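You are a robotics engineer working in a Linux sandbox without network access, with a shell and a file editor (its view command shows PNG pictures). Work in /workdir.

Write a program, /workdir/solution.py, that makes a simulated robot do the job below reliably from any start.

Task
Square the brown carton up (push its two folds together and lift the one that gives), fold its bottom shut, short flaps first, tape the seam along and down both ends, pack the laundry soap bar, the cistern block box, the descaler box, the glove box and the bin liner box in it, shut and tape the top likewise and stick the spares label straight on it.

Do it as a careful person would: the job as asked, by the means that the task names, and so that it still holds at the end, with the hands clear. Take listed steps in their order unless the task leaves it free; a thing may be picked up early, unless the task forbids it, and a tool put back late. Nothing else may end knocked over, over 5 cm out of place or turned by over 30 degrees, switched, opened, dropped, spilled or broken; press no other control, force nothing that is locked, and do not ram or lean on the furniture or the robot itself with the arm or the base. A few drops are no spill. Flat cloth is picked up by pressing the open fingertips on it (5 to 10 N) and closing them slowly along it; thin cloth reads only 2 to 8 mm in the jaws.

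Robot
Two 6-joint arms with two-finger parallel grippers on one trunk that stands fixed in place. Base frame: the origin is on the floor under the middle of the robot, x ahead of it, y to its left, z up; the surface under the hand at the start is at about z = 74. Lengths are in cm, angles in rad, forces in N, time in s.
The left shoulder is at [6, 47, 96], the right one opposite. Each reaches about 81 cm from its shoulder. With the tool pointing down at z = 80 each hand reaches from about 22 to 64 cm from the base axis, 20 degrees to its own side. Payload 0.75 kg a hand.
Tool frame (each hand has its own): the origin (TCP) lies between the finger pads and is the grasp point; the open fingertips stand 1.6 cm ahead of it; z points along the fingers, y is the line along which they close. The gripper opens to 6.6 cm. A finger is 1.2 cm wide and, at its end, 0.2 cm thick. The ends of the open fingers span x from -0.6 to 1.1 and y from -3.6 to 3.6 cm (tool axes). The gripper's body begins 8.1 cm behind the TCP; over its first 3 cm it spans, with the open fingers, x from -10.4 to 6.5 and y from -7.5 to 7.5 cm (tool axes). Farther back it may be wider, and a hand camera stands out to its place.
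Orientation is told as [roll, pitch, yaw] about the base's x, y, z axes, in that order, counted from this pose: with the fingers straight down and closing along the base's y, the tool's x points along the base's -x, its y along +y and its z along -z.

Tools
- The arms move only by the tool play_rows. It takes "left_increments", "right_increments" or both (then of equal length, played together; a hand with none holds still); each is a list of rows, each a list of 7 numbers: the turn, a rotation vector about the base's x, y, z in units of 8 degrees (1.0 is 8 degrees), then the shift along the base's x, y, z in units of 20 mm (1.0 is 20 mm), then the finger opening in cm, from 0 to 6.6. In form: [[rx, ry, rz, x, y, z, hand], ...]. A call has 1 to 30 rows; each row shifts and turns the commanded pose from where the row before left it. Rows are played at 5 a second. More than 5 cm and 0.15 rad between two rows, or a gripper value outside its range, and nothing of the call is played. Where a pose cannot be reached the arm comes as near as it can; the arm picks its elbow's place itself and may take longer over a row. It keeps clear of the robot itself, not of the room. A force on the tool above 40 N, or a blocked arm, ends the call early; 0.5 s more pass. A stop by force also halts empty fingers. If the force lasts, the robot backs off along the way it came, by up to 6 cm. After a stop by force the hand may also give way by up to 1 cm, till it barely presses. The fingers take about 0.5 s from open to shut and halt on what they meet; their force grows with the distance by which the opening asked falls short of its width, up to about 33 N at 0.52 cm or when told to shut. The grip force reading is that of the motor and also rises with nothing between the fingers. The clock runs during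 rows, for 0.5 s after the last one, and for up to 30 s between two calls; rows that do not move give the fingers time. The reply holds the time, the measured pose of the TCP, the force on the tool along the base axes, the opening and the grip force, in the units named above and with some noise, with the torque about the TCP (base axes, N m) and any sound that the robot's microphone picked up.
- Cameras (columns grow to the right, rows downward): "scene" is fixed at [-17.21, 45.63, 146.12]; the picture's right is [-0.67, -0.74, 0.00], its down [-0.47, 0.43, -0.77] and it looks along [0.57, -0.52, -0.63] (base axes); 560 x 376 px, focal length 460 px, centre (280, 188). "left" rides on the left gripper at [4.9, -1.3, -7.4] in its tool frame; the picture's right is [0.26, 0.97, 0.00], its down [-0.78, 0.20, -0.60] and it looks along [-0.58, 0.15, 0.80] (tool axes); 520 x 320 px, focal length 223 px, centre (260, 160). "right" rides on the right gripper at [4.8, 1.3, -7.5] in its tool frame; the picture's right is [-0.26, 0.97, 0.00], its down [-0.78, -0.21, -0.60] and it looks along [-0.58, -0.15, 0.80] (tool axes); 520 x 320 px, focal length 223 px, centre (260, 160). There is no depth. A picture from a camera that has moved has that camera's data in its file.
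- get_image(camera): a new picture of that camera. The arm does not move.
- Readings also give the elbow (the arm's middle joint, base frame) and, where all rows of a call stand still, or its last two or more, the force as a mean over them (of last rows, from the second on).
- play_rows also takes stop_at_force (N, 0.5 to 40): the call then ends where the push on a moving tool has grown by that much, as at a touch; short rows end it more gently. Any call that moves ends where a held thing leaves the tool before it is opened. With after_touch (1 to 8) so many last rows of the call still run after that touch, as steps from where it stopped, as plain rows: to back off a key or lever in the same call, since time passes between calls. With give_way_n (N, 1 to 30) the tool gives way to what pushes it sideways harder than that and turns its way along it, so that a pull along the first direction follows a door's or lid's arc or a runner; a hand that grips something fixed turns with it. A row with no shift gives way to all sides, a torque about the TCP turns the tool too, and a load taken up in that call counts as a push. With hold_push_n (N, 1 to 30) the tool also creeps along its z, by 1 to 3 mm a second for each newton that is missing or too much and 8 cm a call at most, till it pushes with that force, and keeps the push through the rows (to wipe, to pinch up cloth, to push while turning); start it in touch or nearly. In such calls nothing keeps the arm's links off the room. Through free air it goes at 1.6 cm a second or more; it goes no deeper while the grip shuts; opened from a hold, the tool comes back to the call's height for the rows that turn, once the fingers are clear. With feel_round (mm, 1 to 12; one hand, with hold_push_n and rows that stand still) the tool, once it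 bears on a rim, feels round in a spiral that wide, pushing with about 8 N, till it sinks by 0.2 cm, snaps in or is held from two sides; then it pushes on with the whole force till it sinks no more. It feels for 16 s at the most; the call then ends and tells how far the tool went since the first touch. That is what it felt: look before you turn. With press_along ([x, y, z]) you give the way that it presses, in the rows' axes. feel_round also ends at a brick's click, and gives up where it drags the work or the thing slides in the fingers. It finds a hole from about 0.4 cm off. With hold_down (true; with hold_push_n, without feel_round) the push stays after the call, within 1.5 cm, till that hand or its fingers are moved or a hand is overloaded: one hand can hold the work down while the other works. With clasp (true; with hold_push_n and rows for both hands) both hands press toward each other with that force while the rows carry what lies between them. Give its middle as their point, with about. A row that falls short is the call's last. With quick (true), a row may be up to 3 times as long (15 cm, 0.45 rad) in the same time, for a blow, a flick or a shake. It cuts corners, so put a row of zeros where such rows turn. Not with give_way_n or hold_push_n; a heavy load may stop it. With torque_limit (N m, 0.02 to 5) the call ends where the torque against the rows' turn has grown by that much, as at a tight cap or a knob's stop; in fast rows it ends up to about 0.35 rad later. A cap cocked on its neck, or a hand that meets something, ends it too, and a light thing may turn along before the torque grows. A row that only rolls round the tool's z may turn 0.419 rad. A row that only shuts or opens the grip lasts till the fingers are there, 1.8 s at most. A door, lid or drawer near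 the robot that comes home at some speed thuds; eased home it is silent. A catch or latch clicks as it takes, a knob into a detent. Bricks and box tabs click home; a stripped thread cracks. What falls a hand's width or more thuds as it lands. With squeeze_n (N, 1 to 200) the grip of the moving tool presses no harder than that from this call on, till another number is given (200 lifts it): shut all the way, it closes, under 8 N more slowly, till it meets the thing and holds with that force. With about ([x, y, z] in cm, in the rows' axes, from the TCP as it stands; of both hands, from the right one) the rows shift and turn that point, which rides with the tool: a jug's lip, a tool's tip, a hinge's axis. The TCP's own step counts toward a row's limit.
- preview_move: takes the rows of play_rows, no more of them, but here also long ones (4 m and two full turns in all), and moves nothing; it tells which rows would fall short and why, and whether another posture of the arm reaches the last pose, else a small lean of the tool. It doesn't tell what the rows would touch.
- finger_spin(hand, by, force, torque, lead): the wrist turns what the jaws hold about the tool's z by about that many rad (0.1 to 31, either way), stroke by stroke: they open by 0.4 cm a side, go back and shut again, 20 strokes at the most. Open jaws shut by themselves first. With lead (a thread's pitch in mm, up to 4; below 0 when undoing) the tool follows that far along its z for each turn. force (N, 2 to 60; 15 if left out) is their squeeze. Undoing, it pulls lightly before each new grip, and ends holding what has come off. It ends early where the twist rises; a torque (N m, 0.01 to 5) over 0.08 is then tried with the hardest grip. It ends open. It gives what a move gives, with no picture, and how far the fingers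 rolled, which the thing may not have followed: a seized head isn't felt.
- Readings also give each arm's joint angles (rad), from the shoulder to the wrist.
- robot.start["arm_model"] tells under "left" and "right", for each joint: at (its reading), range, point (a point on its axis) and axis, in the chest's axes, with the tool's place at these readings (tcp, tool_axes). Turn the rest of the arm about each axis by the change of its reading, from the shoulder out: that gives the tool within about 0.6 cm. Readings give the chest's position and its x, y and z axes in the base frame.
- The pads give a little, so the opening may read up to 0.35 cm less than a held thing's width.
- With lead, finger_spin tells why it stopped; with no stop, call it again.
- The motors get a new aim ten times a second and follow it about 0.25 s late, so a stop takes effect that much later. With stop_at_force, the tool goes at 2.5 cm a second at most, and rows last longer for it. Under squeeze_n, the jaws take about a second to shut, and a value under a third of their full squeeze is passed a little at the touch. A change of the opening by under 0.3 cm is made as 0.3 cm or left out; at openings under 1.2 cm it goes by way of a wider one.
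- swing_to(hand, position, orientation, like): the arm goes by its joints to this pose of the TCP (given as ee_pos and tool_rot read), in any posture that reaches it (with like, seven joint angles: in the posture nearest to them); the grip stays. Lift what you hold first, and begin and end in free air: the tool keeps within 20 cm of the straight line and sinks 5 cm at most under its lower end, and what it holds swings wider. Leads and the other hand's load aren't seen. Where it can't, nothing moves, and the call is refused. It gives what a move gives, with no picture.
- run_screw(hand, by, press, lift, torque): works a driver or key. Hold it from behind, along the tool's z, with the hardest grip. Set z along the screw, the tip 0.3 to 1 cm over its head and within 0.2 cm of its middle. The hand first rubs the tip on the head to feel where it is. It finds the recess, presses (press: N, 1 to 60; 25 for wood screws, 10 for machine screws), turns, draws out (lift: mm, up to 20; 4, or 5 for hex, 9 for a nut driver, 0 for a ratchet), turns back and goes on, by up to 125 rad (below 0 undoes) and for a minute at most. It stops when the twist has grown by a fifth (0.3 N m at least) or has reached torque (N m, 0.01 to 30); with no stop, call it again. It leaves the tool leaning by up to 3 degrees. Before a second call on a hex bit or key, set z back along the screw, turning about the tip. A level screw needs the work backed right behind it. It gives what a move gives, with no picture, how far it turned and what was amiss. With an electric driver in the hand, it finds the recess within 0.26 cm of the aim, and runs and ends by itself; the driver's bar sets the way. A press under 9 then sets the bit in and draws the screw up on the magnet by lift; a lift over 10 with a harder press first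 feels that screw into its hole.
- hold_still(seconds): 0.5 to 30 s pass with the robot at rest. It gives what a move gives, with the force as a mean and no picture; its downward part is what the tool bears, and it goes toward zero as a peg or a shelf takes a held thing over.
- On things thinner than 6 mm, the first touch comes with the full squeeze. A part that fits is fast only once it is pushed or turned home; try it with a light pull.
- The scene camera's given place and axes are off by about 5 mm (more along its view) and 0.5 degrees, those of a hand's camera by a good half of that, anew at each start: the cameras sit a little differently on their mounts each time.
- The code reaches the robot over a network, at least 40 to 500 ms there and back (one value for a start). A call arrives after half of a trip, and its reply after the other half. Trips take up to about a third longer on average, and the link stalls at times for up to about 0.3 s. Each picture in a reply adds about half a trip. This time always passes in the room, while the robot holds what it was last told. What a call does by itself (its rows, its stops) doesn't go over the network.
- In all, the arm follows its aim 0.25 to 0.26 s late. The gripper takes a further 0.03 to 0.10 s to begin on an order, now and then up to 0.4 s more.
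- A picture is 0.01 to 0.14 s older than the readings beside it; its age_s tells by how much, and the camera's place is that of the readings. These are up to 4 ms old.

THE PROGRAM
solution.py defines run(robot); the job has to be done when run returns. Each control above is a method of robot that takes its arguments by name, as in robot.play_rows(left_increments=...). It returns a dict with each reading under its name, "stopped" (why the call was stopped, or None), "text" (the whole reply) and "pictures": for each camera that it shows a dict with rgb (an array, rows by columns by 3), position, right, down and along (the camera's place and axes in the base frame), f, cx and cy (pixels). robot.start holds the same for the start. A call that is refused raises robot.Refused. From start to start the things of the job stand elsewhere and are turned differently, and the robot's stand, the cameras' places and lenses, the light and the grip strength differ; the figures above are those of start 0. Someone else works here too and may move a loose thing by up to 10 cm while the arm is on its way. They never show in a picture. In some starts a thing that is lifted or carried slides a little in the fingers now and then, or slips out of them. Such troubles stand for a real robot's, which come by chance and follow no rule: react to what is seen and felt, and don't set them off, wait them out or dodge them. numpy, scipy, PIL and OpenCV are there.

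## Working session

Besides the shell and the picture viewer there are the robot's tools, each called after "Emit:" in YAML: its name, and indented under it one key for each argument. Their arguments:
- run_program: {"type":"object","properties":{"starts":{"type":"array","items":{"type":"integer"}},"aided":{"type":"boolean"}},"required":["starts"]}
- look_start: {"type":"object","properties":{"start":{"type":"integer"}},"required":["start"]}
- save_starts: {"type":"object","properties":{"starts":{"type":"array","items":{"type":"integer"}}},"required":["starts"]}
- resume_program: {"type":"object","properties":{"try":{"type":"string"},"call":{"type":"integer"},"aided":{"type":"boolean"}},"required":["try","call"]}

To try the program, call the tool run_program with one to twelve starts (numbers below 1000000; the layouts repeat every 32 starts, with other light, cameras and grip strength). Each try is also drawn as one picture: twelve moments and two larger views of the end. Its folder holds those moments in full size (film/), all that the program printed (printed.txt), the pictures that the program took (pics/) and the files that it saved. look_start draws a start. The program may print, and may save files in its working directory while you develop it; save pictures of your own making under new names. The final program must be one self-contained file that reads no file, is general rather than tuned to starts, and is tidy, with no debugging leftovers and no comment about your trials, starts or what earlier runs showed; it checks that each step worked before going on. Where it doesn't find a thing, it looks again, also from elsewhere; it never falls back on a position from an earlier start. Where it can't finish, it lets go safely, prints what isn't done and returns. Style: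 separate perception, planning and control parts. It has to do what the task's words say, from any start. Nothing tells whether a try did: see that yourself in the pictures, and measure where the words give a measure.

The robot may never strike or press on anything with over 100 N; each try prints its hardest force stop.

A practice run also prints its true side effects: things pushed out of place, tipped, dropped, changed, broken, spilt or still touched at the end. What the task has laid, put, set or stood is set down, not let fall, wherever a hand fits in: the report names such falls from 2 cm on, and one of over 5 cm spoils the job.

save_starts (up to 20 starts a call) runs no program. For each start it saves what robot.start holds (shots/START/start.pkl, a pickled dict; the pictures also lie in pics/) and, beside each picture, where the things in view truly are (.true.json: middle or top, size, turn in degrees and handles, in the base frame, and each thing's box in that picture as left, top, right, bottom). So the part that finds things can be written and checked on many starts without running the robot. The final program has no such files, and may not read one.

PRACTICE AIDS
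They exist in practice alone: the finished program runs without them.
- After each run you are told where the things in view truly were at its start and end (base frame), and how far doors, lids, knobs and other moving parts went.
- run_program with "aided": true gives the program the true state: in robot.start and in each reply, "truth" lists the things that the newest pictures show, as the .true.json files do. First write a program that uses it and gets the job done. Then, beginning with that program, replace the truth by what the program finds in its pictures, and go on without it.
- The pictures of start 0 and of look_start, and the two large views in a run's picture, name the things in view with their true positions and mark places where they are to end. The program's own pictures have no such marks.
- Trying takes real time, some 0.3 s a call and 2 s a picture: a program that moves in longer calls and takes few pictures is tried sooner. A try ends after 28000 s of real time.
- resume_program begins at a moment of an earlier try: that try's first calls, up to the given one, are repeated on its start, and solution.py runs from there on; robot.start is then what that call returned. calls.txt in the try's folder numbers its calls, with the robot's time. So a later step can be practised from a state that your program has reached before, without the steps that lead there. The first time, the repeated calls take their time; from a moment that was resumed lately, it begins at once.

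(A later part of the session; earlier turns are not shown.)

```bash
cd /workdir && cat src/d_plan.py
```

```text
# ======================================================================
# Planning: the hands' paths at the carton
# ======================================================================

def chained(stages):
    """Stages of keys, each beginning with the last key of the one before."""
    before = [[]] + [keys[-1:] for keys in stages.values()]
    return {stage: last + keys for last, (stage, keys) in zip(before, stages.items())}


def sliding_paths(flat, goal):
    """By hand, just over the flat carton: one stroke of fingertips toward the goal. One hand shifts it, two turn it."""
    turn = np.clip(wrap(goal.yaw - flat.yaw), -45, 45) * (np.linalg.norm(goal.p - flat.p) < 3)
    hands, apart = (HANDS, 11) if abs(turn) > 5 else (("right",), 0)

    def pose_at(hand, part):
        tips = upright(*flat.p + part * (goal.p - flat.p), (part - 0.5) * turn).out(apart * SIDE[hand] + 2 * Z)
        outward = unit((tips - shoulder(hand)) * (1, 1, 0))
        R = tool_axes(0.15 * outward - Z, -outward)
        return Pose(tips - TIP * R[:, 2], R, OPEN)
    paths = sweep_both(pose_at, [(0,), (1,)], 0.5, 0.05)
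    return {hand: paths[hand] for hand in hands}


def dragged(path, height):
    """A path at another height, with a push along it against the table's friction."""
    return [Pose(vec(*pose.p[:2], height), pose.R, pose.grip, 3.5 * unit(pose.p - before.p + 1e-9))
            for before, pose in zip(path, path[1:])]


Folds = namedtuple("Folds", "x y z yaw opening slant left right skew grip left_depth right_depth squeeze gap",
                   defaults=(0, -70, -70, 0, OPEN, 0.1, 0.3, 0, 0))


def incline(angle, sign=1):
    return vec(sign * cosd(angle), 0, sind(angle))


def folded_tube(*key):
    """The carton seen as a four-sided tube: its frame, and half of a long and of a short wall in it.

    x, y is the tube's middle, z the height of its lowest edge and yaw the way from the left
    fold to the right one. Its walls stand at `opening` to each other, the lower long one at `slant`.
    """
    k = Folds(*key)
    long, short = 12.1 * incline(k.slant), 8.6 * incline(k.slant + k.opening)
    return upright(k.x, k.y, k.z + 0.4 + short[2] - long[2], k.yaw), long, short


def tube_points(*key):
    tube, long, short = folded_tube(*key)
    return tube.out(span((-1, -1, -1.06), (1, 1, 1)).surface(0.4) @ (long, short, FLAT_SIZE[1] / 2 * Y))


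def fold_pose(hand, *key):
    """A hand with its lower fingertip at one of the tube's two folds.

    `left` and `right` tell how steeply the hands point, the depths how far past the folds their fingertips reach.
    """
    k, inward, (tube, long, short) = Folds(*key), SIDE[hand][1], folded_tube(*key)
    slope, depth, skew = (k.left, k.left_depth, k.skew) if hand == "left" else (k.right, k.right_depth, 0)
    z, across = incline(slope, inward), inward * unit(long + short)
    tips = -inward * (long + short) - k.gap * across + depth * z + k.grip / 2 * incline(slope + 90, inward)
    R = tool_axes(z, -Y) @ rot(Y, -skew)
    return tube.pose(Pose(tips - TIP * R[:, 2], R, k.grip, k.squeeze * across))


def squaring_keys(flat, bed, skew):
    """By stages, from above the flat carton to the squared tube, lying on a long wall at `bed`."""
    def lying(opening, shift=0.0, **more):
        middle = flat.out((8.6 * (cosd(opening) - 1) + shift) * X)
        return Folds(*middle, flat.yaw, opening, skew=skew)._replace(**more)
    apart = lying(2, gap=1.2)
    ajar = lying(40, 2, left=-48, right=-72, squeeze=4, left_depth=0.3)
    caught = lying(52, 6, slant=-8, left=-36, right=-55, grip=3, squeeze=3.5, left_depth=0.1)
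    raised = caught._replace(z=caught.z + 1, opening=58, slant=-14, left=-33, right=-48, grip=2)
    lifted = Folds(*bed.p + Z, bed.yaw, 70, -25, -15, -35, grip=2, left_depth=0.1, squeeze=3.5)
    square = lifted._replace(opening=95, slant=-36, left=0, right=-30, grip=1.5, squeeze=3)
    bent = square._replace(opening=138, slant=-46, left=5, squeeze=2)
    tipped = square._replace(z=bed.p[2], opening=98, slant=-12, left=-30, right=-50, grip=0)
    down = tipped._replace(opening=82, slant=0, left=-48, right=-60, squeeze=0)
    return chained({
        "reach": [apart._replace(z=apart.z + 9), apart._replace(z=apart.z + 1.5)],
        "lower": [apart._replace(left_depth=-0.2, right_depth=0.4)],
        "ready": [apart],
        "meet": [lying(2), lying(2, squeeze=3)],
        "prise": [lying(3, squeeze=9), lying(12, left=-67, right=-72, squeeze=9), lying(22, left=-59, right=-74, squeeze=6.5)],
        "bend": [ajar, caught, raised, lifted, square, bent],
        "lay": [square._replace(opening=108, z=bed.p[2], grip=0), tipped, down],
        "leave": [down._replace(gap=3, z=down.z + 2.5), down._replace(gap=5, z=down.z + 14)]})


def carry_pose(x, y, z, yaw, roll, pitch, lean, along):
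    """The right hand pinching a long flap of the tube whose middle is at x, y, z; at roll 90 it lies, that flap on top."""
    R = rot(Y, -lean) @ DOWN
    tips = vec(along, -HALF_WIDTH, WALL / 2 + FLAP - 3.4)
    return Frame((x, y, z), rot(Z, yaw) @ rot(Y, pitch) @ rot(X, -roll)).pose(Pose(tips - TIP * R[:, 2], R, 0))


def lying_tube(bed):
    return Carton(bed.p + (HALF_WIDTH + 0.2) * Z, rot(Z, bed.yaw + 180) @ rot(X, -90), FLAP + 0.2)


def upturned(place):
    return Carton(place.p + (WALL / 2 + FLAP + 0.1) * Z, place.R, FLAP + 0.1)


def on_end(place):
    return Carton(place.p + (HALF_LENGTH + 0.2) * Z, place.R @ rot(Y, -90), 0.3)


def on_bottom(place):
    return Carton(place.p + (WALL / 2 + 0.15) * Z, place.R, 0.15)


def footing(carton, point=(0, 0, 0)):
    """The place on the table under a point of the carton, turned as its long walls are."""
    along = carton.R[:, 0] - carton.R[2, 0] * carton.R[:, 2]
    return upright(*carton.out(point)[:2], TABLE, heading(along))


def standing_up(bed, goal, lean):
    """From the tube lying on its bed to the tube on end at the goal."""
    yaw, over = bed.yaw % 180, bed.p + 23 * Z
    keys = [(*bed.p + 9 * Z, yaw, 90), (*bed.p + 14 * Z, yaw, 85), (*over, yaw - 10, 45), (*over, yaw - 45, 5),
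            (*goal.p + 23 * Z, goal.yaw, 0), (*goal.p + (WALL / 2 + FLAP + 0.2) * Z, goal.yaw, 0)]
    return sweep(carry_pose, [(*key, 0, lean, 0) for key in keys])


def short_flap_paths(carton, end, most):
    """By stages: pinch the near (-1) or far (1) flap, bend it in by `most`, and let it spring back.

    The fingers open only when the flap is nearly level: a flap that is merely pushed shoves the light carton along.
    """
    outward, first = end * np.cross(carton.across, Z), 25 * (end > 0)

    def along(angle):
        return Z * cosd(angle) - outward * sind(angle)

    def pose_at(radius, angle, lean, grip):
        z = carton.across * sind(14) - along(lean) * cosd(14)
        outer_tip = end * HALF_LENGTH * X + radius * along(angle) + 2 * carton.across
        return carton.rim.pose(Pose(outer_tip - TIP * z - along(lean - 90) * grip / 2, tool_axes(z, -carton.across), grip))
    over = sweep(pose_at, [(6, 0, first, 0), (6, first, first, 0), (6, 58, 55, 0), (6, 74, 53, 0), (6, 94, 47, 1.3),
                           (5.8, 100, 28, 3), (5.5, 105, 5, OPEN), (5.5, most, 3, OPEN)], 0.6)
    back = sweep(pose_at, [(5.5, angle, 3, OPEN) for angle in (most, 90, 55)])
    return {"reach": descent(over[0]._replace(grip=4 + first / 10), 7), "over": over,
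            "back": back + descent(back[-1], 7)[::-1]}


def wedge_pose(height, grip=OPEN, along=0.0, across=5.3, tilt=4):
    """Carton frame: the right hand's open fingers in the gap between the short flaps."""
    z = -Y * sind(tilt) - Z * cosd(tilt)
    return Pose(vec(along, -across, height) - TIP * z, tool_axes(z, Y), grip)


def long_flap_pose(hand, along, radius, angle, slope, sole, grip, down=0.0, push=0.0):
    """Carton frame: a hand from its side, on that side's long flap by the point `sole` cm behind its lower fingertip."""
    side = SIDE[hand]
    z = -side * cosd(slope) - Z * sind(slope)
    up = Z * cosd(slope) - side * sind(slope)
    touch = X * along + side * (HALF_WIDTH - radius * sind(angle)) + Z * (0.2 + radius * cosd(angle) + 0.2 * sind(angle))
    return Pose(touch + (sole - TIP) * z + (grip / 2 + 0.2 + 0.47 * sole) * up, tool_axes(z, X), grip,
                -down * Z - push * side)


def long_flap_keys(hand):
    """By stages. The flap is drawn over by its edge under some pressure, which keeps the light carton from sliding.

    A finger that slid on the flap would drag the carton, so it changes its hold only above the sprung-back flap.
    """
    def by_edge(angle, down=0):
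        return 8.3, angle, 26, 2.5, OPEN, down

    def by_tip(angle, down=0, radius=5.5):
        return radius, angle, 40, 0, OPEN, down
    clear = (9.5, 32, 40, 0, OPEN)
    stages = {
        "draw": [(12, 0, 10, 2.5, 2), (8.3, 0, 10, 2.5, 2), (8.3, 0, 10, 2.5, 2, 10), (8.3, 10, 10, 2.5, 2, 10, 2),
                 (8.3, 25, 12, 2.5, 2, 6, 1), (8.3, 42, 15, 2.5, 2, 4), (8.3, 58, 20, 2.5, 2, 3)],
        "crease": [(8.3, 58, 20, 2.5, 2, 3), (8.3, 70, 26, 2.5, 2, 2), by_edge(82, 2), by_edge(90, 6)],
        "hold": [by_edge(90, 6), by_edge(38), clear, by_tip(35), by_tip(90), by_tip(90, 6)],
        "both": [by_tip(90, 6), by_tip(35), clear, by_edge(38), by_edge(90), by_edge(90, 7)],
        "aside": [by_edge(90, 7), by_edge(65), (4, 40, 30, 0, 0), (3.5, 90, 30, 0, 0), (3.5, 90, 30, 0, 0, 9)]}
    along = -7.5 if hand == "left" else 6.0
    return {stage: [(along, *key, 0, 0)[:8] for key in keys] for stage, keys in stages.items()}


def long_flap_path(tube, hand, *stages):
    keys = [key for stage in stages for key in long_flap_keys(hand)[stage]]
    return [tube.pose(pose) for pose in sweep(partial(long_flap_pose, hand), keys)]


def clasp_pose(hand, x, y, z, yaw, roll, gap, squeeze):
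    """Both open fingertips on the long wall of the hand's side. Their pads grip it only end on."""
    side = SIDE[hand]
    R = tool_axes(-side, rot(Y, roll) @ -Z)
    return upright(x, y, z, yaw).pose(Pose(side * (HALF_WIDTH + 0.2 + gap + TIP), R, OPEN, -squeeze * side))


def tipping_keys(tube, rest):
    """By stages, from the carton on its top flaps to the carton on its far end wall at `rest`."""
    start, end = tube.out((-4.5, 0, -3.5)), rest.out((WALL / 2 - 3.5, 0, HALF_LENGTH + 4.7))
    return chained({
        "reach": [(*start + 8 * Z, tube.yaw, 0, 2.5, 0), (*start, tube.yaw, 0, 1.2, 0)],
        "lift": [(*start, tube.yaw, 0, 0, 0), (*start, tube.yaw, 0, 0, 9), (*start + 9 * Z, tube.yaw, 0, 0, 9)],
        "turn": [(*end + 9 * Z, rest.yaw, 90, 0, 9)],
        "lower": [(*end, rest.yaw, 90, 0, 9), (*end, rest.yaw, 90, 0, 0), (*end, rest.yaw, 90, 4, 0)]})


def righting(rest, goal):
    """From the carton on its end wall to the carton on its bottom at the goal."""
    middle = on_end(rest).p
    keys = [(*middle, rest.yaw, -90), (*middle + 5 * Z, rest.yaw, -85), (*(middle + goal.p) / 2 + 11 * Z, rest.yaw, -45),
            (*goal.p + 13 * Z + 2 * X, goal.yaw, -10), (*goal.p + 10 * Z, goal.yaw, 0),
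            (*goal.p + (WALL / 2 + 0.7) * Z, goal.yaw, 0)]
    return sweep(carry_pose, [(*key[:4], 0, key[4], -8, 3) for key in keys])


def dragging(carton, goal):
    """The standing carton slid along the table to the goal."""
    ends = [(*place.p[:2], carton.p[2] + rise, place.yaw) for place, rise in ((carton, 0.35), (goal, 0.45))]
    return sweep(carry_pose, [(*end, 0, 0, 0, 4) for end in ends], 0.5)


# ======================================================================
# Planning: the things to be packed
# ======================================================================

# Each thing's place on the carton's floor, how far ahead of its middle it is gripped, and how the hand
# tilts toward the robot and leans to the left so that the gripper's body fits between the flaps.
Slot = namedtuple("Slot", "x y ahead tilt lean")
SLOTS = dict(zip(ITEMS, (Slot(6.0, -4.8, -1.0, 28, 25), Slot(-5.8, -5.5, 1.5, 0, 25), Slot(6.8, 0.5, -1.2, 33, 0),
                         Slot(-5.6, 5.3, 1.3, 0, -25), Slot(-4.6, 0.0, 0.6, 0, 0))))
BITE = 1.9


def item_reach(item, ahead, tilt, turn):
    """Down to where the fingers stand on either side of a thing that lies flat."""
    R = item.R @ rot(Z, turn)
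    tool = R @ rot(Y, -tilt) @ DOWN
    return advance(Pose(item.p + R @ vec(ahead, 0, item.size[2] / 2 - BITE) - TIP * tool[:, 2], tool, OPEN))


def packing_pose(x, tilt, y, height, lean, grip):
    """Carton frame, on the table: the fingertips at a place in the open carton."""
    R = rot(X, -lean) @ rot(Y, -tilt) @ DOWN
    return Pose(vec(x, y, height) - TIP * R[:, 2], R, grip)


def packing_paths(floor, name):
    """By stages: in over the flap on the hand's side, down until the thing's lower edge is on the floor, and out."""
    slot, ((_, width, height), hand, _) = SLOTS[name], ITEMS[name]
    side, free = SIDE[hand][1], width + 0.9
    low = 0.8 + (height - BITE) * cosd(slot.lean) + width / 2 * abs(sind(slot.lean))
    way = [(side * y, z, side * 25) for y, z in ((-1, 25), (-2, 18.5), (-4.3, 15.5), (-4.3, 11))] + [(slot.y, 7.5, slot.lean)]
    stages = {"in": [(*key, 0) for key in way], "down": [(*way[-1], 0), (slot.y, low, slot.lean, 0)],
              "out": [(*key, free) for key in [(slot.y, low, slot.lean)] + way[::-1]]}
    return {stage: [floor.pose(pose) for pose in sweep(partial(packing_pose, slot.x + slot.ahead, slot.tilt), keys)]
            for stage, keys in stages.items()}


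# ======================================================================
# Planning: the tape gun
# ======================================================================

ROLLER, NOSE, GUN_WEIGHT = vec(16.2, -3.3, 0), vec(17.2, -3.3, -2.9), 3.5
GUN_BODY = np.vstack([block.surface() for block in World.BULK[GUN]])
GUN_GRASP = Pose(vec(-1.7, 0, -0.5), tool_axes(rot(Y, -15) @ -Z, X), 0.0)
GUN_IN_TOOL = Frame(*GUN_GRASP[:2]).inverse


def holding(gun, held, push=np.zeros(3)):
    """The tool's pose that puts the gun, which lies at `held` in the tool's frame, at `gun`."""
    R = gun.R @ held.R.T
    return Pose(gun.p - R @ held.p, R, 0.0, push)


def gun_raising(gun, held):
    """From lying to steep, with the nose on the table: a level gun would swivel in the jaws."""
    def at(pitch, back):
        R = gun.R @ rot(Y, pitch)
        return holding(Frame(gun.out(NOSE - back * X) - R @ NOSE, R), held)
    return sweep(at, [(0, 0), (52, 9.5 + np.clip(gun.p[0] - 36, 0, 16))], 0.8, 0.05)


def gun_turned(gun, angle):
    R = rot(Z, angle) @ gun.R
    return Frame(gun.out(HUB) - R @ HUB, R)


def gun_turn(gun):
    """By how much the lying gun has to be turned about its roll for the wrist to take it in the right posture."""
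    def fits(angle):
        path = gun_raising(gun_turned(gun, angle), GUN_IN_TOOL)[::3]
        return any(q[5] > 0 for q in entries("right", path)) and ease("right", path) > 0.04
    return next(filter(fits, sorted(range(-180, 180, 2), key=abs)), 0)


def gun_turning(gun, angle):
    grasp = Pose(vec(-3, 0, 0.5), DOWN, 0.0)
    return sweep(lambda a: gun_turned(gun, a).pose(grasp), [(0,), (angle,)], 0.5, 0.05)


def gun_swing():
    """Joint angles by which the hanging gun goes round the outside to the taping posture."""
    poses = [tool_axes(rot(Z, a) @ X, -Z) for a in (-100, 60)]
    return [next(q for q in postures("right", Pose(vec(34, -42, 113) + HAND_LENGTH * R[:, 2], R, 0)) if q[3] < 0)
            for R in poses]


def roller_pose(held, along, height, lean, push_along=0.0, push_up=0.0):
    """Carton frame: the gun with its roller at a place on the seam's plane, its handle leaning toward the robot."""
    u, v = X * sind(lean) - Z * cosd(lean), X * cosd(lean) + Z * sind(lean)
    R = np.column_stack([u, v, np.cross(u, v)])
    return holding(Frame(vec(along, 0, height) - R @ ROLLER, R), held, vec(push_along, 0, push_up))


def taping_keys(lean, deeper):
    """By stages: up the far end wall, along the seam toward the robot, and down the near end wall at `lean`.

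    The roller clears each corner unloaded, because it would climb back over the edge under the push.
    """
    end, top = 13.5 - deeper, 1.6 - deeper
    stages = {
        "reach": [(17, 5, 10), (15.5, -3, 3), (14.8, -4.3, 3)],
        "far end": [(end, -4.3, 0), (end, -4.3, 0, -6, 0), (end, -2.5, 0, -6, 1), (end, -0.3, 0, -6, 1), (13.5, 0, 0, 0, 1)],
        "far half": [(13.5, 2, 0, 0, 3), (12, 2.6, 0, -1, 2), (11.5, top, 0, 0, -8), (7, top, -8, -1, -8),
                     (1, top, -8, -1, -8)],
        "near half": [(-6, top, -5, -1, -9), (-11.2, top, 5, -1, -9)],
        "corner": [(-11.2, top, 20, 0, -2), (-11.5, top, lean, 0, -1), (-14.3, 1.2, lean), (-14.3, -1.3, lean)],
        "near end": [(-end, -1.3, lean, 0, -1), (-end, -1.3, lean, 5, -1), (-end, -3.7, lean, 5, -1), (-13.5, -3.7, lean)],
        "cut": [(-16.5, -3.5, lean), (-18, 9, lean)]}
    return chained({stage: [(*key, 0, 0)[:5] for key in keys] for stage, keys in stages.items()})


def taping_path(rim, held, keys):
    return [rim.pose(pose) for pose in sweep(partial(roller_pose, held), keys, 0.4, 0.05)]


# ======================================================================
# Planning: the label
# ======================================================================

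LABEL_BITE = 1.3


def label_pose(ahead, height, slope, grip, down):
    """Label frame, x away from the robot: the fingers over and under the label's near end."""
    z = X * cosd(slope) - Z * sind(slope)
    return Pose(vec(LABEL_BITE - LABEL_LENGTH / 2 + ahead, 0, height) - TIP * z, tool_axes(z, -Y), grip, -down * Z)


LABEL_IN_TOOL = Frame(*label_pose(0, 9, 25, 0, 0)[:2]).inverse.frame(Frame((-0.3, 0, 7), rot(Y, 48)))


def label_paths(label):
    """By stages: take the label that lies at a frame, or lay it there."""
    stages = {"reach": [(-4, 5, 18, 2.5), (-4, 1.5, 18, 2.5), (0, 0, 18, 2.5)],
              "peel": [(0, 0, 18, 0), (-1, 1, 18, 0), (-2, 3, 18, 0), (-3, 6, 18, 0), (-3, 12, 18, 0)],
              "lay": [(0, 9, 25, 0), (0, 0.7, 25, 0)],
              "leave": [(0, 1, 25, 1.5), (-4, 1.3, 25, 1.5), (-4.5, 1.3, 32, 0)],
              "hold": [(-4.5, 0.3, 32, 0), (-4.5, 0.3, 32, 0, 9)]}
    return {stage: [label.pose(pose) for pose in sweep(label_pose, [(*key, 0)[:5] for key in keys], 0.7)]
            for stage, keys in stages.items()}


def rubbing_pose(x, y, height, down):
    """Label frame: the right hand's shut fingertips on the label, leaning so that they glide on it."""
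    R = rot(X, 28) @ rot(Z, -90) @ DOWN
    return Pose(vec(x, y, height + 0.3) - TIP * R[:, 2], R, 0, -down * Z)


def rubbing_paths(label):
    """By stages: tack the label's far half while its near end is still held, then rub all of it down."""
    def rubbed(*spots):
        return [(x, y, 0, 5) for x, y in spots]
    stages = chained({
        "tack": [(4, -6, 8, 0), (4, 0, 3, 0), (4, 0, 0, 0), *rubbed((4, 0), (2, 0))],
        "rub": [*rubbed((-5.2, 0), (-5.2, 2.7), (5.2, 2.7), (5.2, -2.7), (-5.2, -2.7)), (-5.2, -2.7, 0, 0), (-4, -5, 6, 0)]})
    return {stage: [label.pose(pose) for pose in sweep(rubbing_pose, keys, 0.6)] for stage, keys in stages.items()}


# ======================================================================
# Planning: places to look from
# ======================================================================

def camera_mount(hand):
    """A hand camera's frame in its tool's frame."""
    s = SIDE[hand][1]
    return Frame((4.83, -1.33 * s, -7.45), tool_axes(vec(-0.58, 0.15 * s, 0.8), vec(0.26 * s, 0.97, 0)))


def gaze(hand, eye, target, spin=0.0):
    """The tool's pose from which its camera, at `eye`, has the target clear of the fingers."""
    along, mount = unit(vec(*target) - eye), camera_mount(hand)
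    ahead = unit((eye - shoulder(hand)) * (1, 1, 0)) + Z
    R = tool_axes(along, rot(along, spin) @ -ahead) @ tool_axes(mount.R @ vec(0, -0.3, 1), X).T
    return Pose(eye - R @ mount.p, R, OPEN)


def overhead_poses(hand, target):
    """Poses that look down on a place from either side, the steepest first."""
    inward = unit((shoulder(hand) - target) * (1, 1, 0))
    return [gaze(hand, target + 22 * Z + back * rot(Z, aside) @ inward, target) for back in (10, 16, 22) for aside in (45, -45)]


def watch_poses(hand, target):
    """Two poses that see the whole carton from the hand's side and are out of the other hand's way."""
    return [gaze(hand, vec(x, target[1], 110) + 32 * SIDE[hand], target) for x in (46, 26)]


def survey_poses(hand):
    """Looks over the hand's half of the table, in postures that differ in every joint."""
    mirror = vec(1, SIDE[hand][1], 1)
    return [gaze(hand, mirror * eye, mirror * target, mirror[1] * spin) for eye, target, spin in (
        ((42, 56, 108), (36, 52, 74), -20), ((34, 46, 106), (42, 38, 74), 0), ((48, 42, 104), (42, 30, 74), 70),
        ((32, 28, 108), (42, 28, 74), -60), ((43, 22, 104), (44, 24, 74), 0), ((38, 22, 104), (32, 18, 74), 30),
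        ((30, 12, 106), (42, 14, 74), 40), ((34, 20, 100), (60, -10 * mirror[1], 84), -40),
        ((42, 8, 100), (64, -15 * mirror[1], 84), 50), ((44, 32, 100), (42, -5, 78), 0),
        ((28, 36, 98), (55, 15, 78), 80))]
```

```bash
cd /workdir && cat src/e_control.py
```

```text
# ======================================================================
# Control
# ======================================================================

class Arm:
    """One arm: where it is meant to be, where it is read to be, and what it was told.

    The joints trail their aim by their friction and sag under their weight, so the
    aim is put ahead of the wanted pose by as much.
    """

    def __init__(self, hand, reading, calibration):
        self.hand, self.calibration = hand, calibration
        self.bear()
        self.slack, self.push = np.zeros(6), np.zeros(3)
        self.read(reading)
        self.grip = self.opening if reading[hand + "_grip_force"] < 3 else 0.0
        self.restart()
        self.aim = self.aim_for(self.q)

    def bear(self, load=None, weight=0.0, contact=np.zeros(3)):
        """Note what the hand holds: its points and the one that it pushes with, in the tool's frame, and its weight."""
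        self.load, self.weight, self.contact = load, weight, contact

    def read(self, reading):
        self.opening, self.force = reading[self.hand + "_opening"], vec(*reading[self.hand + "_contact_force"])
        R = Rotation.from_euler("xyz", reading[self.hand + "_tool_rot"]).as_matrix() @ DOWN
        self.read_pose = Frame(reading[self.hand + "_ee_pos"], R)
        self.q_read = np.delete(reading[self.hand + "_joint angles"], 2)
        self.at = self.calibration.on_arm(self.hand, self.q_read, self.read_pose)

    @property
    def want(self):
        return Pose(*forward(self.hand, self.q)[:2], self.grip, self.push)

    @property
    def give(self):
        """How far something holds the tool off its wanted place."""
        return self.at.p - self.want.p

    @property
    def lowest_tip(self):
        return min(self.at.out([(0, side * self.opening / 2, TIP) for side in (1, -1)]), key=lambda p: p[2])

    def aim_for(self, q):
        p, R, points, axes = forward(self.hand, q)
        sag = GRAVITY_SAG * np.cross(axes, p - points)[:, 2]
        torque = np.cross(axes, p + R @ self.contact - points) @ self.push
        if self.weight:
            torque += np.cross(axes, p + R @ self.load.mean(0) - points)[:, 2] * self.weight
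        ahead = FRICTION_LAG * self.slack + sag + torque / STIFFNESS
        p, R = forward(self.hand, q + ahead - self.calibration.offset[self.hand])[:2]
        return Frame(p - self.calibration.foot[self.hand], R)

    def row_to(self, q, grip, push=np.zeros(3)):
        self.push = push
        self.slack = np.clip(self.slack + (q - self.q) / np.radians(0.1), -1, 1)
        aim = self.aim_for(q)
        turn, shift = to_rotvec(aim.R @ self.aim.R.T), aim.p - self.aim.p
        part = 1 / max(1, np.linalg.norm(turn) / 0.148, np.linalg.norm(shift) / 4.9)
        self.aim = Frame(self.aim.p + part * shift, from_rotvec(part * turn) @ self.aim.R)
        self.q, self.grip = q, float(np.clip(grip, 0, OPEN))
        return [*(np.degrees(part * turn) / 8).tolist(), *(part * shift / 2).tolist(), self.grip]

    def learn_offset(self):
        """In free air, what is left of the error is an error in the recorded aim."""
        twist = to_rotvec(self.at.R @ self.want.R.T)
        gain = 1.0 if np.linalg.norm(self.give) > 0.4 else 0.6
        self.aim = Frame(self.aim.p + gain * self.give, from_rotvec(gain * twist) @ self.aim.R)

    def learn_height(self):
        self.aim = Frame(self.aim.p + 0.8 * self.give * Z, self.aim.R)

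    def restart(self):
        """Take the place where the arm has stopped as the wanted one."""
        q = self.q_read + self.calibration.offset[self.hand]
        self.q, self.aim = (track(self.hand, [self.at], q) or [q])[0], self.read_pose


class Body:
    """Both arms, moved along paths of poses."""

    def __init__(self, robot, world):
        self.robot, self.world, self.calibration = robot, world, Calibration()
        self.arm = {hand: Arm(hand, robot.start, self.calibration) for hand in HANDS}
        self.reply, self.heard = robot.start, ""

    def adopt(self, calibration):
        self.calibration = calibration
        for arm in self.arm.values():
            arm.calibration, aim = calibration, arm.aim
            arm.read(self.reply)
            arm.restart()
            arm.aim = aim

    def picture(self, camera):
        picture = self.robot.get_image(camera=camera)["pictures"][camera]
        return self.calibration.correct(View(camera, picture, self.arm[camera].q_read if camera in HANDS else None))

    def take(self, reply):
        self.reply = reply
        self.heard += str(reply.get("heard") or "")
        for arm in self.arm.values():
            arm.read(reply)

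    def play(self, runs, free=False, **options):
        """Play runs of (joint angles, grip) by hand; True if all of it was played."""
        length = max(len(run) for run in runs.values())
        calls = int(np.ceil(length / 30))
        for part in np.array_split(np.arange(length), calls):
            rows = {hand + "_increments": [self.arm[hand].row_to(*run[min(k, len(run) - 1)]) for k in part]
                    for hand, run in runs.items()}
            self.take(self.robot.play_rows(**rows, **options))
            if self.reply["stopped"] or "out of reach" in self.reply["text"]:
                for hand in HANDS if self.reply["stopped"] else runs:
                    self.arm[hand].restart()
                return False
        if free:
            for hand in runs:
                self.arm[hand].learn_offset()
        return True

    def follow(self, paths, **options):
        """Follow a path of poses with each named hand, at the same time."""
        runs, lead_in = {}, {hand: line(self.arm[hand].want, path[0]) for hand, path in paths.items()}
        longest = max(map(len, lead_in.values()))
        for hand, path in paths.items():
            path = lead_in[hand] + lead_in[hand][-1:] * (longest - len(lead_in[hand])) + path[1:]
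            joints = track(hand, path, self.arm[hand].q)
            if joints is None:
                raise Failure(f"the {hand} arm cannot follow its path")
            runs[hand] = [(q, pose.grip, pose.push) for q, pose in zip(joints, path)]
        played = self.play(runs, **options)
        if not played and "stop_at_force" not in options:
            raise Setback(f"a move ended early ({self.reply['stopped'] or 'out of reach'})")
        return played

    def move(self, hand, pose, step=1.5, **options):
        return self.follow({hand: line(self.arm[hand].want, pose, step)}, **options)

    def nudge(self, hand, by, step=1.5, **options):
        return self.move(hand, shifted(self.arm[hand].want, by), step, **options)

    def grip(self, hand, opening, **options):
        self.play({hand: [(self.arm[hand].q, opening, self.arm[hand].push)] * (8 if options else 3)}, **options)
        return self.arm[hand].opening

    def feel(self, hand, lowest):
        """Lower the fingertips bit by bit until they touch; gives their height."""
        arm, free = self.arm[hand], self.arm[hand].force[2]
        while arm.force[2] < free + 7 and arm.lowest_tip[2] - arm.give[2] > lowest:
            self.nudge(hand, -0.2 * Z)
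        return arm.lowest_tip[2]

    def feel_table(self, hand):
        """A fingertip that rests on the table tells the arm's own height best."""
        error = TABLE - self.feel(hand, TABLE - 1.2)
        if abs(error) > 0.6:
            raise Setback(f"the {hand} hand does not feel the table")
        self.calibration.foot[hand] += error * Z
        self.arm[hand].read(self.reply)

    def wait(self, seconds):
        self.take(self.robot.hold_still(seconds=seconds))

    def room(self, hand, grip, ignore):
        other = self.arm[OTHER[hand]]
        balls = body_balls(other.hand, other.q, other.grip, other.load)
        return Room(hand, self.world.obstacles(ignore), balls, grip, self.arm[hand].load)

    def swing(self, hand, q):
        arm = self.arm[hand]
        aim = arm.aim_for(q)
        try:
            self.take(self.robot.swing_to(hand=hand, position=aim.p.tolist(), like=np.insert(q, 2, 0).tolist(),
                                          orientation=Rotation.from_matrix(aim.R @ DOWN).as_euler("xyz").tolist()))
        except self.robot.Refused:
            return False
        arm.q, arm.aim = q, aim
        return True

    def drive(self, hand, stops, grip):
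        """Go through joint-space stops. Rows cannot tell how a straight wrist is to bend, so a swing takes it past."""
        run = [q for a, b in zip([self.arm[hand].q, *stops], stops) for q in joint_steps(hand, a, b)]
        while run:
            bent = [abs(q[4]) > 0.22 for q in run] + [False, True]
            first = bent.index(False)
            past = bent.index(True, first)
            if past >= len(run):
                return self.play({hand: [(q, grip) for q in run]})
            if first and not self.play({hand: [(q, grip) for q in run[:first]]}):
                return False
            run = run[past:] if self.swing(hand, run[past]) else run[first:]
            if abs(run[0][4]) <= 0.22:
                return self.play({hand: [(q, grip) for q in run]})
        return True

    def travel(self, hand, path, ignore=()):
        """Go through free air to the beginning of a path, in a posture fit for all of it."""
        arm, grip = self.arm[hand], path[0].grip
        room = self.room(hand, grip, ignore)
        for _ in range(3):
            goals = sorted(entries(hand, path), key=lambda q: np.abs(q - arm.q).sum() + 3 * (q[4] * arm.q[4] < 0))
            route = next(filter(None, (room.route(arm.q, goal) for goal in goals if room.clearance(goal) > 0)), None)
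            if route is None:
                raise Failure(f"the {hand} arm finds no way to where it has to go")
            if self.drive(hand, route[1:], grip) and np.linalg.norm(arm.give) < 3:
                arm.learn_offset()
                if np.abs(arm.q_read - arm.q).max() < 0.5:
                    return
            if self.reply["stopped"]:
                break
            arm.restart()
        raise Setback(f"the {hand} arm is held up on its way")

    def rest(self, hand):
        self.travel(hand, [Pose(vec(30, 0, 104) + 46 * SIDE[hand], DOWN, OPEN)])

    def can_reach(self, hand, pose):
        return any(self.room(hand, pose.grip, ()).clearance(q) > 2 for q in postures(hand, pose))


class Eyes:
    """Takes the cameras to where they see a thing, and keeps the world up to date."""

    FINDERS = {FLAT: find_flat, GUN: find_gun, LABEL: find_label, **{name: partial(find_item, name) for name in ITEMS}}

    def __init__(self, body, world):
        self.body, self.world, self.white = body, world, {}

    def view(self, camera):
        view = self.body.picture(camera)
        return view.balance(self.white[camera]) if self.white else view

    def tour(self, hand, poses, most=None):
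        """Views from those of the poses that the hand can reach."""
        views = []
        for pose in poses:
            if len(views) != most and self.body.can_reach(hand, pose):
                self.body.travel(hand, [pose])
                views.append(self.view(hand))
        return views

    def look_around(self, shift):
        views = []
        for hand in HANDS:
            self.body.rest(OTHER[hand])
            views += self.tour(hand, [shifted(pose, shift) for pose in survey_poses(hand)])
        self.body.rest("right")
        return views + [self.view("scene")]

    def survey(self):
        """Calibrate the arms and cameras on pictures from all around, and find everything in them."""
        views, missing = [], ["table"]
        for shift in (0 * X, 4 * X + 2 * Z, 5 * Z - 3 * X):
            views += self.look_around(shift)
            try:
                calibration, spots = calibrate(views)
            except Setback:
                continue
            self.body.adopt(calibration)
            views = [calibration.correct(view) for view in views]
            self.white = {name: table_colour([view for view in views if view.name == name]) for name in (*HANDS, "scene")}
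            views = [view.balance(self.white[view.name]) for view in views]
            found = {LEAFLET: find_leaflet(spots), **{name: find(views) for name, find in self.FINDERS.items()}}
            missing = [name for name in found if found[name] is None]
            if not missing:
                self.world.things, self.world.outline = {FEEDER: found[LABEL], **found}, find_table(views)
                return
        raise Failure(f"the {missing[0]} is not to be seen")

    def glance(self, name, hand):
        """Where a thing is, if the hand's camera sees it from here about where it was."""
        return find_near(SHAPES[name], self.world.things[name], [self.view(hand)])

    def looks(self, hand, place):
        """Ever wider looks for something that was last seen at a place."""
        yield self.tour(hand, overhead_poses(hand, place), 2) + [self.view("scene")]
        yield self.look_around(0 * X)

    def find(self, name, hand):
        for views in self.looks(hand, self.world.things[name].p):
            if found := self.FINDERS[name](views):
                self.world.things[name] = found
                return found
        raise Failure(f"the {name} is not to be seen")

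    def watch(self, guess=None, hands=HANDS):
        """Find the erected carton near where it is expected."""
        guess = self.world.things[CARTON] = guess or self.world.things[CARTON]
        views = []
        for shift in (0 * X, 6 * X - 4 * Z):
            for hand in hands[::-1]:
                views += self.tour(hand, [shifted(pose, shift) for pose in watch_poses(hand, guess.rim.p)])
            views.append(self.view("scene"))
            if found := find_carton(guess, views):
                self.world.things[CARTON] = found
                return found
        raise Failure("the carton does not stand as it should")
```

```bash
cd /workdir && cat src/f_job.py
```

```text
# ======================================================================
# The job
# ======================================================================

class Job:
    """The steps of the job, each made of looking, planning, moving and checking."""

    def __init__(self, robot):
        self.world = World()
        self.body = Body(robot, self.world)
        self.eyes, self.arm = Eyes(self.body, self.world), self.body.arm
        self.reserved, self.places, self.gun_home, self.gun_held = [], {}, None, None

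    def steps(self):
        return [("look the table over", self.look_over),
                ("square the carton up", self.square_up),
                ("stand it on end", self.stand_up),
                ("shut and tape its bottom", partial(self.shut_and_tape, "bottom", 140, 78)),
                ("turn it over", self.turn_over),
                *((f"pack the {name}", partial(self.pack, name)) for name in ITEMS),
                ("shut and tape its top", partial(self.shut_and_tape, "top", 130, 62)),
                ("leave the tape gun as it lay", self.turn_gun_back),
                ("stick the label on", self.stick_label),
                ("see that the label is straight", self.inspect)]

    def look_over(self):
        self.eyes.survey()
        self.places = {name: carton_place(self.world, x, yaw)
                       for name, x, yaw in (("bottom", 35, 1), ("packing", 33.3, -3), ("top", 40.7, -3))}
        self.reserved = [gun_way(self.world.things[GUN]), work_way(*self.places.values())]
        self.places[GUN] = self.world.things[GUN]

    def approach(self, name, hand, reach, onward=lambda frame: []):
        """Put the open fingers round a thing, looking at it before and after the last stretch: it may be moved meanwhile.

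        reach(frame) is that stretch, onward(frame) the path that is to follow.
        """
        for _ in range(5):
            self.body.travel(hand, reach(self.world.things[name]) + onward(self.world.things[name]))
            if found := self.eyes.glance(name, hand):
                self.world.things[name], path = found, reach(found)
                if self.body.follow({hand: path}, stop_at_force=16) and self.eyes.glance(name, hand):
                    return found
                self.body.move(hand, path[0])
            self.eyes.find(name, hand)
        raise Failure(f"the fingers do not get round the {name}")

    # The small boxes

    def pick(self, name, grips):
        """Lift a small box by the easiest of some grips; gives that grip."""
        hand = ITEMS[name].hand
        arm = self.arm[hand]

        def grip_for(block):
            return plan_grip(self.world, name, block, grips)[0]
        item = self.approach(name, hand, lambda block: item_reach(block, *grip_for(block)))
        if abs(self.body.grip(hand, 0, squeeze_n=14) - item.size[1]) > 0.5:
            raise Setback(f"the {name} is not between the fingers")
        arm.bear(arm.at.into(item.surface()))
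        self.body.nudge(hand, 7 * Z)
        return grip_for(item)

    def park(self, name, ways=(), depth=0):
        """Set a small box aside, off some ways and so that it can be gripped for packing."""
        hand = ITEMS[name].hand
        grip, way, _ = plan_grip(self.world, name, self.world.things[name], ANY_GRIP)
        for other in way.blocked_by(self.world) if depth < 1 else ():
            self.park(other, [way, *ways], depth + 1)
        grip = self.pick(name, ANY_GRIP)
        spot = plan_parking(self.world, name, grip, [*ways, *self.reserved])
        path = [shifted(pose, 0.1 * Z, 0) for pose in item_reach(spot, *grip)]
        self.body.travel(hand, descent(path[-1], 7), [name])
        self.body.move(hand, path[-1])
        self.body.grip(hand, OPEN, squeeze_n=200)
        self.arm[hand].bear()
        self.world.things[name] = spot
        self.body.move(hand, path[0]._replace(grip=OPEN))
        self.world.things[name] = self.eyes.glance(name, hand) or self.eyes.find(name, hand)

    def make_room(self, *ways):
        for way in ways:
            for name in way.blocked_by(self.world):
                if name in way.blocked_by(self.world):
                    self.park(name, ways)

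    def pack(self, name):
        hand = ITEMS[name].hand
        floor = footing(self.eyes.watch())
        self.body.rest(OTHER[hand])
        if plan_grip(self.world, name, self.eyes.find(name, hand), packing_grips(name))[2] > 0.4:
            self.park(name)
        self.pick(name, packing_grips(name))
        paths = packing_paths(floor, name)
        self.body.travel(hand, sum(paths.values(), []), [name])
        self.body.follow({hand: paths["in"] + paths["down"]})
        self.body.grip(hand, paths["out"][0].grip, squeeze_n=200)
        self.arm[hand].bear()
        del self.world.things[name]
        self.body.follow({hand: paths["out"]})

    # Erecting and moving the carton

    def slide_flat(self):
        goal, way, _ = plan_sliding(self.world, self.places["bottom"])
        self.make_room(way)
        self.body.rest("left")
        paths = sliding_paths(self.eyes.find(FLAT, "right"), goal)
        for hand in reversed(paths):
            self.body.travel(hand, descent(paths[hand][0], 6) + paths[hand])
            self.body.move(hand, paths[hand][0], free=True)
            self.body.feel(hand, TABLE)
        self.body.follow({hand: dragged(path, self.arm[hand].want.p[2]) for hand, path in paths.items()})
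        self.body.follow({hand: descent(path[-1], 6)[::-1] for hand, path in paths.items()})
        self.body.rest("left")
        self.eyes.find(FLAT, "right")

    def square_up(self):
        for _ in range(8):
            (bed, skew), way, cost = plan_squaring(self.world, self.places["bottom"])
            if cost < FEASIBLE:
                break
            self.slide_flat()
        else:
            raise Failure("there is no room to open the carton")
        self.make_room(way, *self.reserved)
        self.body.rest("left")
        flat = self.eyes.find(FLAT, "right")
        keys = squaring_keys(flat, bed, skew)
        for hand in HANDS[::-1]:
            self.body.travel(hand, sweep(partial(fold_pose, hand), sum(keys.values(), [])))
        self.work_folds(keys["reach"], free=True)
        self.work_folds(keys["lower"])
        for hand in HANDS:
            self.body.feel_table(hand)
        self.work_folds(keys["ready"])
        self.prise(keys["meet"], keys["prise"])
        self.work_folds(keys["bend"])
        self.body.wait(8)
        self.work_folds(keys["lay"])
        self.work_folds(keys["leave"])
        del self.world.things[FLAT]
        self.eyes.watch(lying_tube(bed))

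    def work_folds(self, keys, **options):
        """Take both hands through some keys; gives the distance between their fingertips."""
        self.body.follow(sweep_both(fold_pose, keys, 0.8), **options)
        return np.linalg.norm(self.arm["left"].lowest_tip - self.arm["right"].lowest_tip)

    def prise(self, meet, lift):
        """Push the folds together and lift the right one. It gives only if both are pushed at the height of their creases."""
        before = self.work_folds(meet)
        for _ in range(4):
            if max(abs(arm.give[2]) for arm in self.arm.values()) < 0.1:
                break
            for arm in self.arm.values():
                arm.learn_height()
            self.work_folds(meet[::-1])
            before = self.work_folds(meet)
        if not 0.35 < before - self.work_folds(lift) < 1.4:
            self.work_folds([key._replace(squeeze=min(key.squeeze, 3)) for key in (meet + lift)[::-1]])
            raise Setback("the carton does not open")

    def pinch(self, reach, onward):
        self.body.travel("right", reach + onward)
        self.body.follow({"right": reach}, free=True)
        if not 0.1 < self.body.grip("right", 0) < 0.8:
            raise Setback("the carton's flap is not between the fingers")

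    def carry(self, path):
        """Pinch the carton by a long flap, take it along the path and let it go."""
        ready = shifted(path[0], Z - 6 * path[0].R[:, 2], OPEN)
        self.pinch([ready] + line(ready, path[0]._replace(grip=OPEN)), path)
        self.body.follow({"right": path})
        self.body.grip("right", 3)
        self.body.nudge("right", 8 * Z)

    def stand_up(self):
        tube, goal = self.world.things[CARTON], self.places["bottom"]
        self.carry(standing_way(footing(tube, -HALF_WIDTH * tube.across), goal))
        self.eyes.watch(upturned(goal))

    def shift_carton(self, goal):
        for _ in range(3):
            carton = self.world.things[CARTON]
            if alike(footing(carton), goal, 1.8, 4):
                return
            self.carry(dragging(carton, goal))
            self.eyes.watch(Carton((*goal.p[:2], carton.p[2]), goal.R, carton.skirt, carton.flaps, carton.shear))

    def turn_over(self):
        rim, goal = self.world.things[CARTON].rim, self.places["packing"]
        rest = upright(41, rim.p[1], TABLE, rim.yaw)
        keys = tipping_keys(rim, rest)
        for hand in HANDS:
            self.body.travel(hand, sweep(partial(clasp_pose, hand), sum(keys.values(), [])))
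        for stage in keys:
            self.body.follow(sweep_both(clasp_pose, keys[stage]), free=stage == "reach")
        self.carry(righting(footing(self.eyes.watch(on_end(rest))), goal))
        self.eyes.watch(on_bottom(goal))
        self.shift_carton(goal)

    # Shutting and taping

    def shut_and_tape(self, side, bend, lean):
        self.shift_carton(self.places[side])
        for end in (-1, 1):
            self.fold_short_flap(end, bend)
        self.shift_carton(self.places[side])
        rim = self.shut_long_flaps()
        self.take_gun()
        self.tape_seam(rim, lean)
        self.body.rest("left")
        self.put_gun_back()
        self.eyes.watch()

    def fold_short_flap(self, end, bend):
        carton = self.world.things[CARTON]
        paths = short_flap_paths(carton, end, bend)
        self.pinch(paths["reach"], paths["over"] + paths["back"])
        self.body.follow({"right": paths["over"]})
        self.body.wait(6)
        if np.linalg.norm(self.arm["right"].give) > 1.8:
            raise Setback("a short flap does not fold")
        self.body.follow({"right": paths["back"]})
        carton.flaps[int(end > 0)] = 65
        self.eyes.watch()

    def shut_long_flaps(self):
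        """Fold the left flap while the right hand keeps the short ones down, then the right; the left hand holds both."""
        def path(hand, *stages):
            return long_flap_path(self.world.things[CARTON].rim, hand, *stages)

        def wedge(*keys):
            return [self.world.things[CARTON].rim.pose(pose) for pose in sweep(wedge_pose, keys)]
        self.body.travel("right", wedge((11,), (-2.5,)))
        self.body.follow({"right": wedge((11,), (4,))}, free=True)
        self.body.travel("left", path("left", *long_flap_keys("left")))
        self.body.follow({"right": wedge((4,), (-2.5,))})
        self.body.follow({"left": path("left", "draw")})
        self.body.follow({"right": wedge((-2.5, OPEN, 0), (0, 3, 0), (4, 3, 3), (12, 3, 3))})
        self.body.follow({"left": path("left", "crease")})
        self.body.wait(4)
        self.body.follow({"left": path("left", "hold")})
        self.world.things[CARTON].flaps[[0, 1, 3]] = 90
        self.eyes.watch(hands=["right"])
        self.body.travel("right", path("right", "draw", "crease", "hold"))
        self.body.follow({"right": path("right", "draw", "crease")})
        self.body.wait(4)
        self.body.follow({"right": path("right", "hold")})
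        self.body.follow({"left": path("left", "both")})
        self.body.nudge("right", 6 * Z - 4 * Y)
        self.world.things[CARTON].flaps[:] = 90
        return self.eyes.watch(hands=["right"]).rim

    def move_gun(self, path_of):
        """Grip the gun and follow a path, which depends on where it lies."""
        gun = self.approach(GUN, "right", lambda gun: advance(path_of(gun)[0]._replace(grip=5)), path_of)
        if abs(self.body.grip("right", 0) - 2.1) > 0.4:
            raise Setback("the tape gun is not between the fingers")
        self.body.follow({"right": path_of(gun)})

    def turn_gun(self, angle):
        self.move_gun(lambda gun: gun_turning(gun, angle))
        self.body.grip("right", 5)
        self.body.nudge("right", 8 * Z)
        self.world.things[GUN] = gun_turned(self.world.things[GUN], angle)

    def turn_gun_back(self):
        if abs(angle := wrap(self.places[GUN].yaw - self.eyes.find(GUN, "right").yaw)) > 10:
            self.turn_gun(angle)

    def take_gun(self):
        if angle := gun_turn(self.eyes.find(GUN, "right")):
            self.turn_gun(angle + 4 * np.sign(angle))
        self.move_gun(lambda gun: gun_raising(gun, GUN_IN_TOOL))
        gun, arm = self.world.things[GUN], self.arm["right"]
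        arm.bear(GUN_IN_TOOL.out(GUN_BODY), GUN_WEIGHT)
        self.body.nudge("right", 8 * Z)
        self.gun_home, self.gun_held = (gun, arm.q), GUN_IN_TOOL
        self.body.drive("right", gun_swing(), 0)

    def check_gun(self):
        """See that the gun is still in the hand, and whether it has slid there."""
        arm = self.arm["right"]
        if abs(arm.opening - 2.2) > 0.5:
            raise Setback("the tape gun has slipped out of the fingers")
        seen = find_held(gun_shape, arm.at, self.gun_held, [self.eyes.view(camera) for camera in ("right", "scene")])
        if seen and np.linalg.norm(seen.out(ROLLER) - self.gun_held.out(ROLLER)) > 1.6:
            self.gun_held = seen
        arm.bear(self.gun_held.out(GUN_BODY), GUN_WEIGHT, self.gun_held.out(ROLLER))

    def put_gun_back(self):
        arm, (home, over_home) = self.arm["right"], self.gun_home
        outside, taping = gun_swing()
        self.body.travel("right", [Pose(*forward("right", taping)[:2], 0)], [GUN])
        self.body.drive("right", [taping, outside, over_home], 0)
        self.check_gun()
        down = gun_raising(home, self.gun_held)[::-1]
        self.body.move("right", shifted(down[0], 3 * Z), free=True)
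        self.body.follow({"right": down})
        self.body.grip("right", 5)
        arm.bear()
        self.gun_held = None
        self.body.nudge("right", 8 * Z)

    def tape_seam(self, rim, lean):
        """Tape that is being stuck down is heard to rip off the roll. A strip with a gap is laid anew, pressing harder."""
        aside = long_flap_path(rim, "left", "aside")
        for deeper in (0, 0.4, 0.8):
            keys = taping_keys(lean, deeper)
            self.check_gun()
            self.body.travel("right", taping_path(rim, self.gun_held, sum(keys.values(), [])), [GUN])
            self.roll(rim, keys["reach"])
            if self.roll(rim, keys["far end"]) < 1 or self.roll(rim, keys["far half"]) < 3:
                self.body.nudge("right", 10 * Z + 3 * X)
                continue
            if aside:
                self.body.follow({"left": aside})
                aside = None
            rips = {stage: self.roll(rim, keys[stage]) for stage in ("near half", "corner", "near end", "cut")}
            if rips["near half"] >= 4 and rips["corner"] >= 0 and rips["near end"] >= 1:
                self.body.nudge("left", 7 * Z + 3 * Y)
                return
        raise Failure("the tape does not stick")

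    def roll(self, rim, keys):
        """Take the gun through some keys; gives the number of rips heard, or -1 if the tape only snapped.

        The holding hand takes up most of the roller's push on an end wall.
        """
        stroke, hold, along = taping_path(rim, self.gun_held, keys), self.arm["left"].want, rim.R[:, 0]
        paths, pushes = {"right": stroke}, [pose.push @ along for pose in stroke]
        if np.abs(pushes).max() > 3:
            paths["left"] = [hold._replace(push=hold.push - 0.6 * push * along - 0.5 * abs(push) * Z) for push in pushes]
        self.body.heard = ""
        self.body.follow(paths, free=abs(keys[-1][0]) > 14)
        return self.body.heard.split("snap")[0].count("rip") or -("snap" in self.body.heard)

    # The label

    def stick_label(self):
        rim, arm = self.world.things[CARTON].rim, self.arm["left"]
        goal = Frame(rim.out((0, 2.5, 0.3)), rim.R)
        self.body.rest("right")
        self.eyes.find(LABEL, "left")
        label = self.approach(LABEL, "left", lambda at: label_paths(at)["reach"], lambda at: label_paths(at)["peel"])
        self.body.grip("left", 0)
        self.body.follow({"left": label_paths(label)["peel"]})
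        laying, rubbing = label_paths(goal), rubbing_paths(goal)
        arm.bear(span((-4, -5, 0), (4, 5, 12)).surface())
        self.body.travel("left", descent(laying["lay"][0], 4) + laying["lay"] + laying["leave"], [LABEL])
        self.body.move("left", laying["lay"][0])
        views = self.eyes.tour("right", overhead_poses("right", goal.out((2, -6, 5))), 2) + [self.eyes.view("scene")]
        seen = find_held(band_shape, arm.at, LABEL_IN_TOOL, views, 0.3)
        if not seen:
            raise Setback("the label is not in the fingers")
        if not alike(seen, LABEL_IN_TOOL, 1.5, 6):
            laying = {stage: regripped(path, LABEL_IN_TOOL, seen) for stage, path in laying.items()}
        arm.bear()
        del self.world.things[LABEL]
        self.body.travel("right", sum(rubbing.values(), []))
        self.body.follow({"left": laying["lay"]})
        self.body.follow({"right": rubbing["tack"]})
        self.body.grip("left", 1.5)
        self.body.follow({"left": laying["leave"] + label_paths(goal)["hold"]})
        self.body.follow({"right": rubbing["rub"]})
        self.body.nudge("left", 6 * Z)

    def inspect(self):
        rim = self.eyes.watch().rim
        self.body.rest("left")
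        views = self.eyes.tour("right", overhead_poses("right", rim.p), 2)
        self.body.rest("right")
        label = find_label(views + [self.eyes.view("scene")], WALL + 0.45, CARD)
        if not label or not alike(label, rim, HALF_WIDTH - LABEL_WIDTH / 2 + 1, 8):
            raise Failure("the label does not lie straight on the carton")

    # Setbacks

    def attempt(self, step):
        for _ in range(3):
            try:
                return step()
            except Setback as setback:
                print(f"Trying again: {setback}.")
                self.let_go()
        step()

    def let_go(self):
        """Put down what the hands hold and take them clear."""
        for hand, arm in self.arm.items():
            if hand == "right" and self.gun_held:
                self.put_gun_back()
            self.body.grip(hand, min(OPEN, arm.opening + 2), squeeze_n=200)
            arm.bear()
            self.body.nudge(hand, 5 * Z - 3 * arm.want.R[:, 2])
            self.body.rest(hand)


def run(robot):
    job = Job(robot)
    steps = job.steps()
    try:
        while steps:
            job.attempt(steps[0][1])
            steps.pop(0)
    except (Failure, robot.Refused) as failure:
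        print(f"Given up: {failure}. Not done: {'; '.join(name for name, _ in steps)}.")
        with suppress(Failure, robot.Refused):
            job.let_go()
    else:
        print("The carton is packed, taped and labelled.")
```

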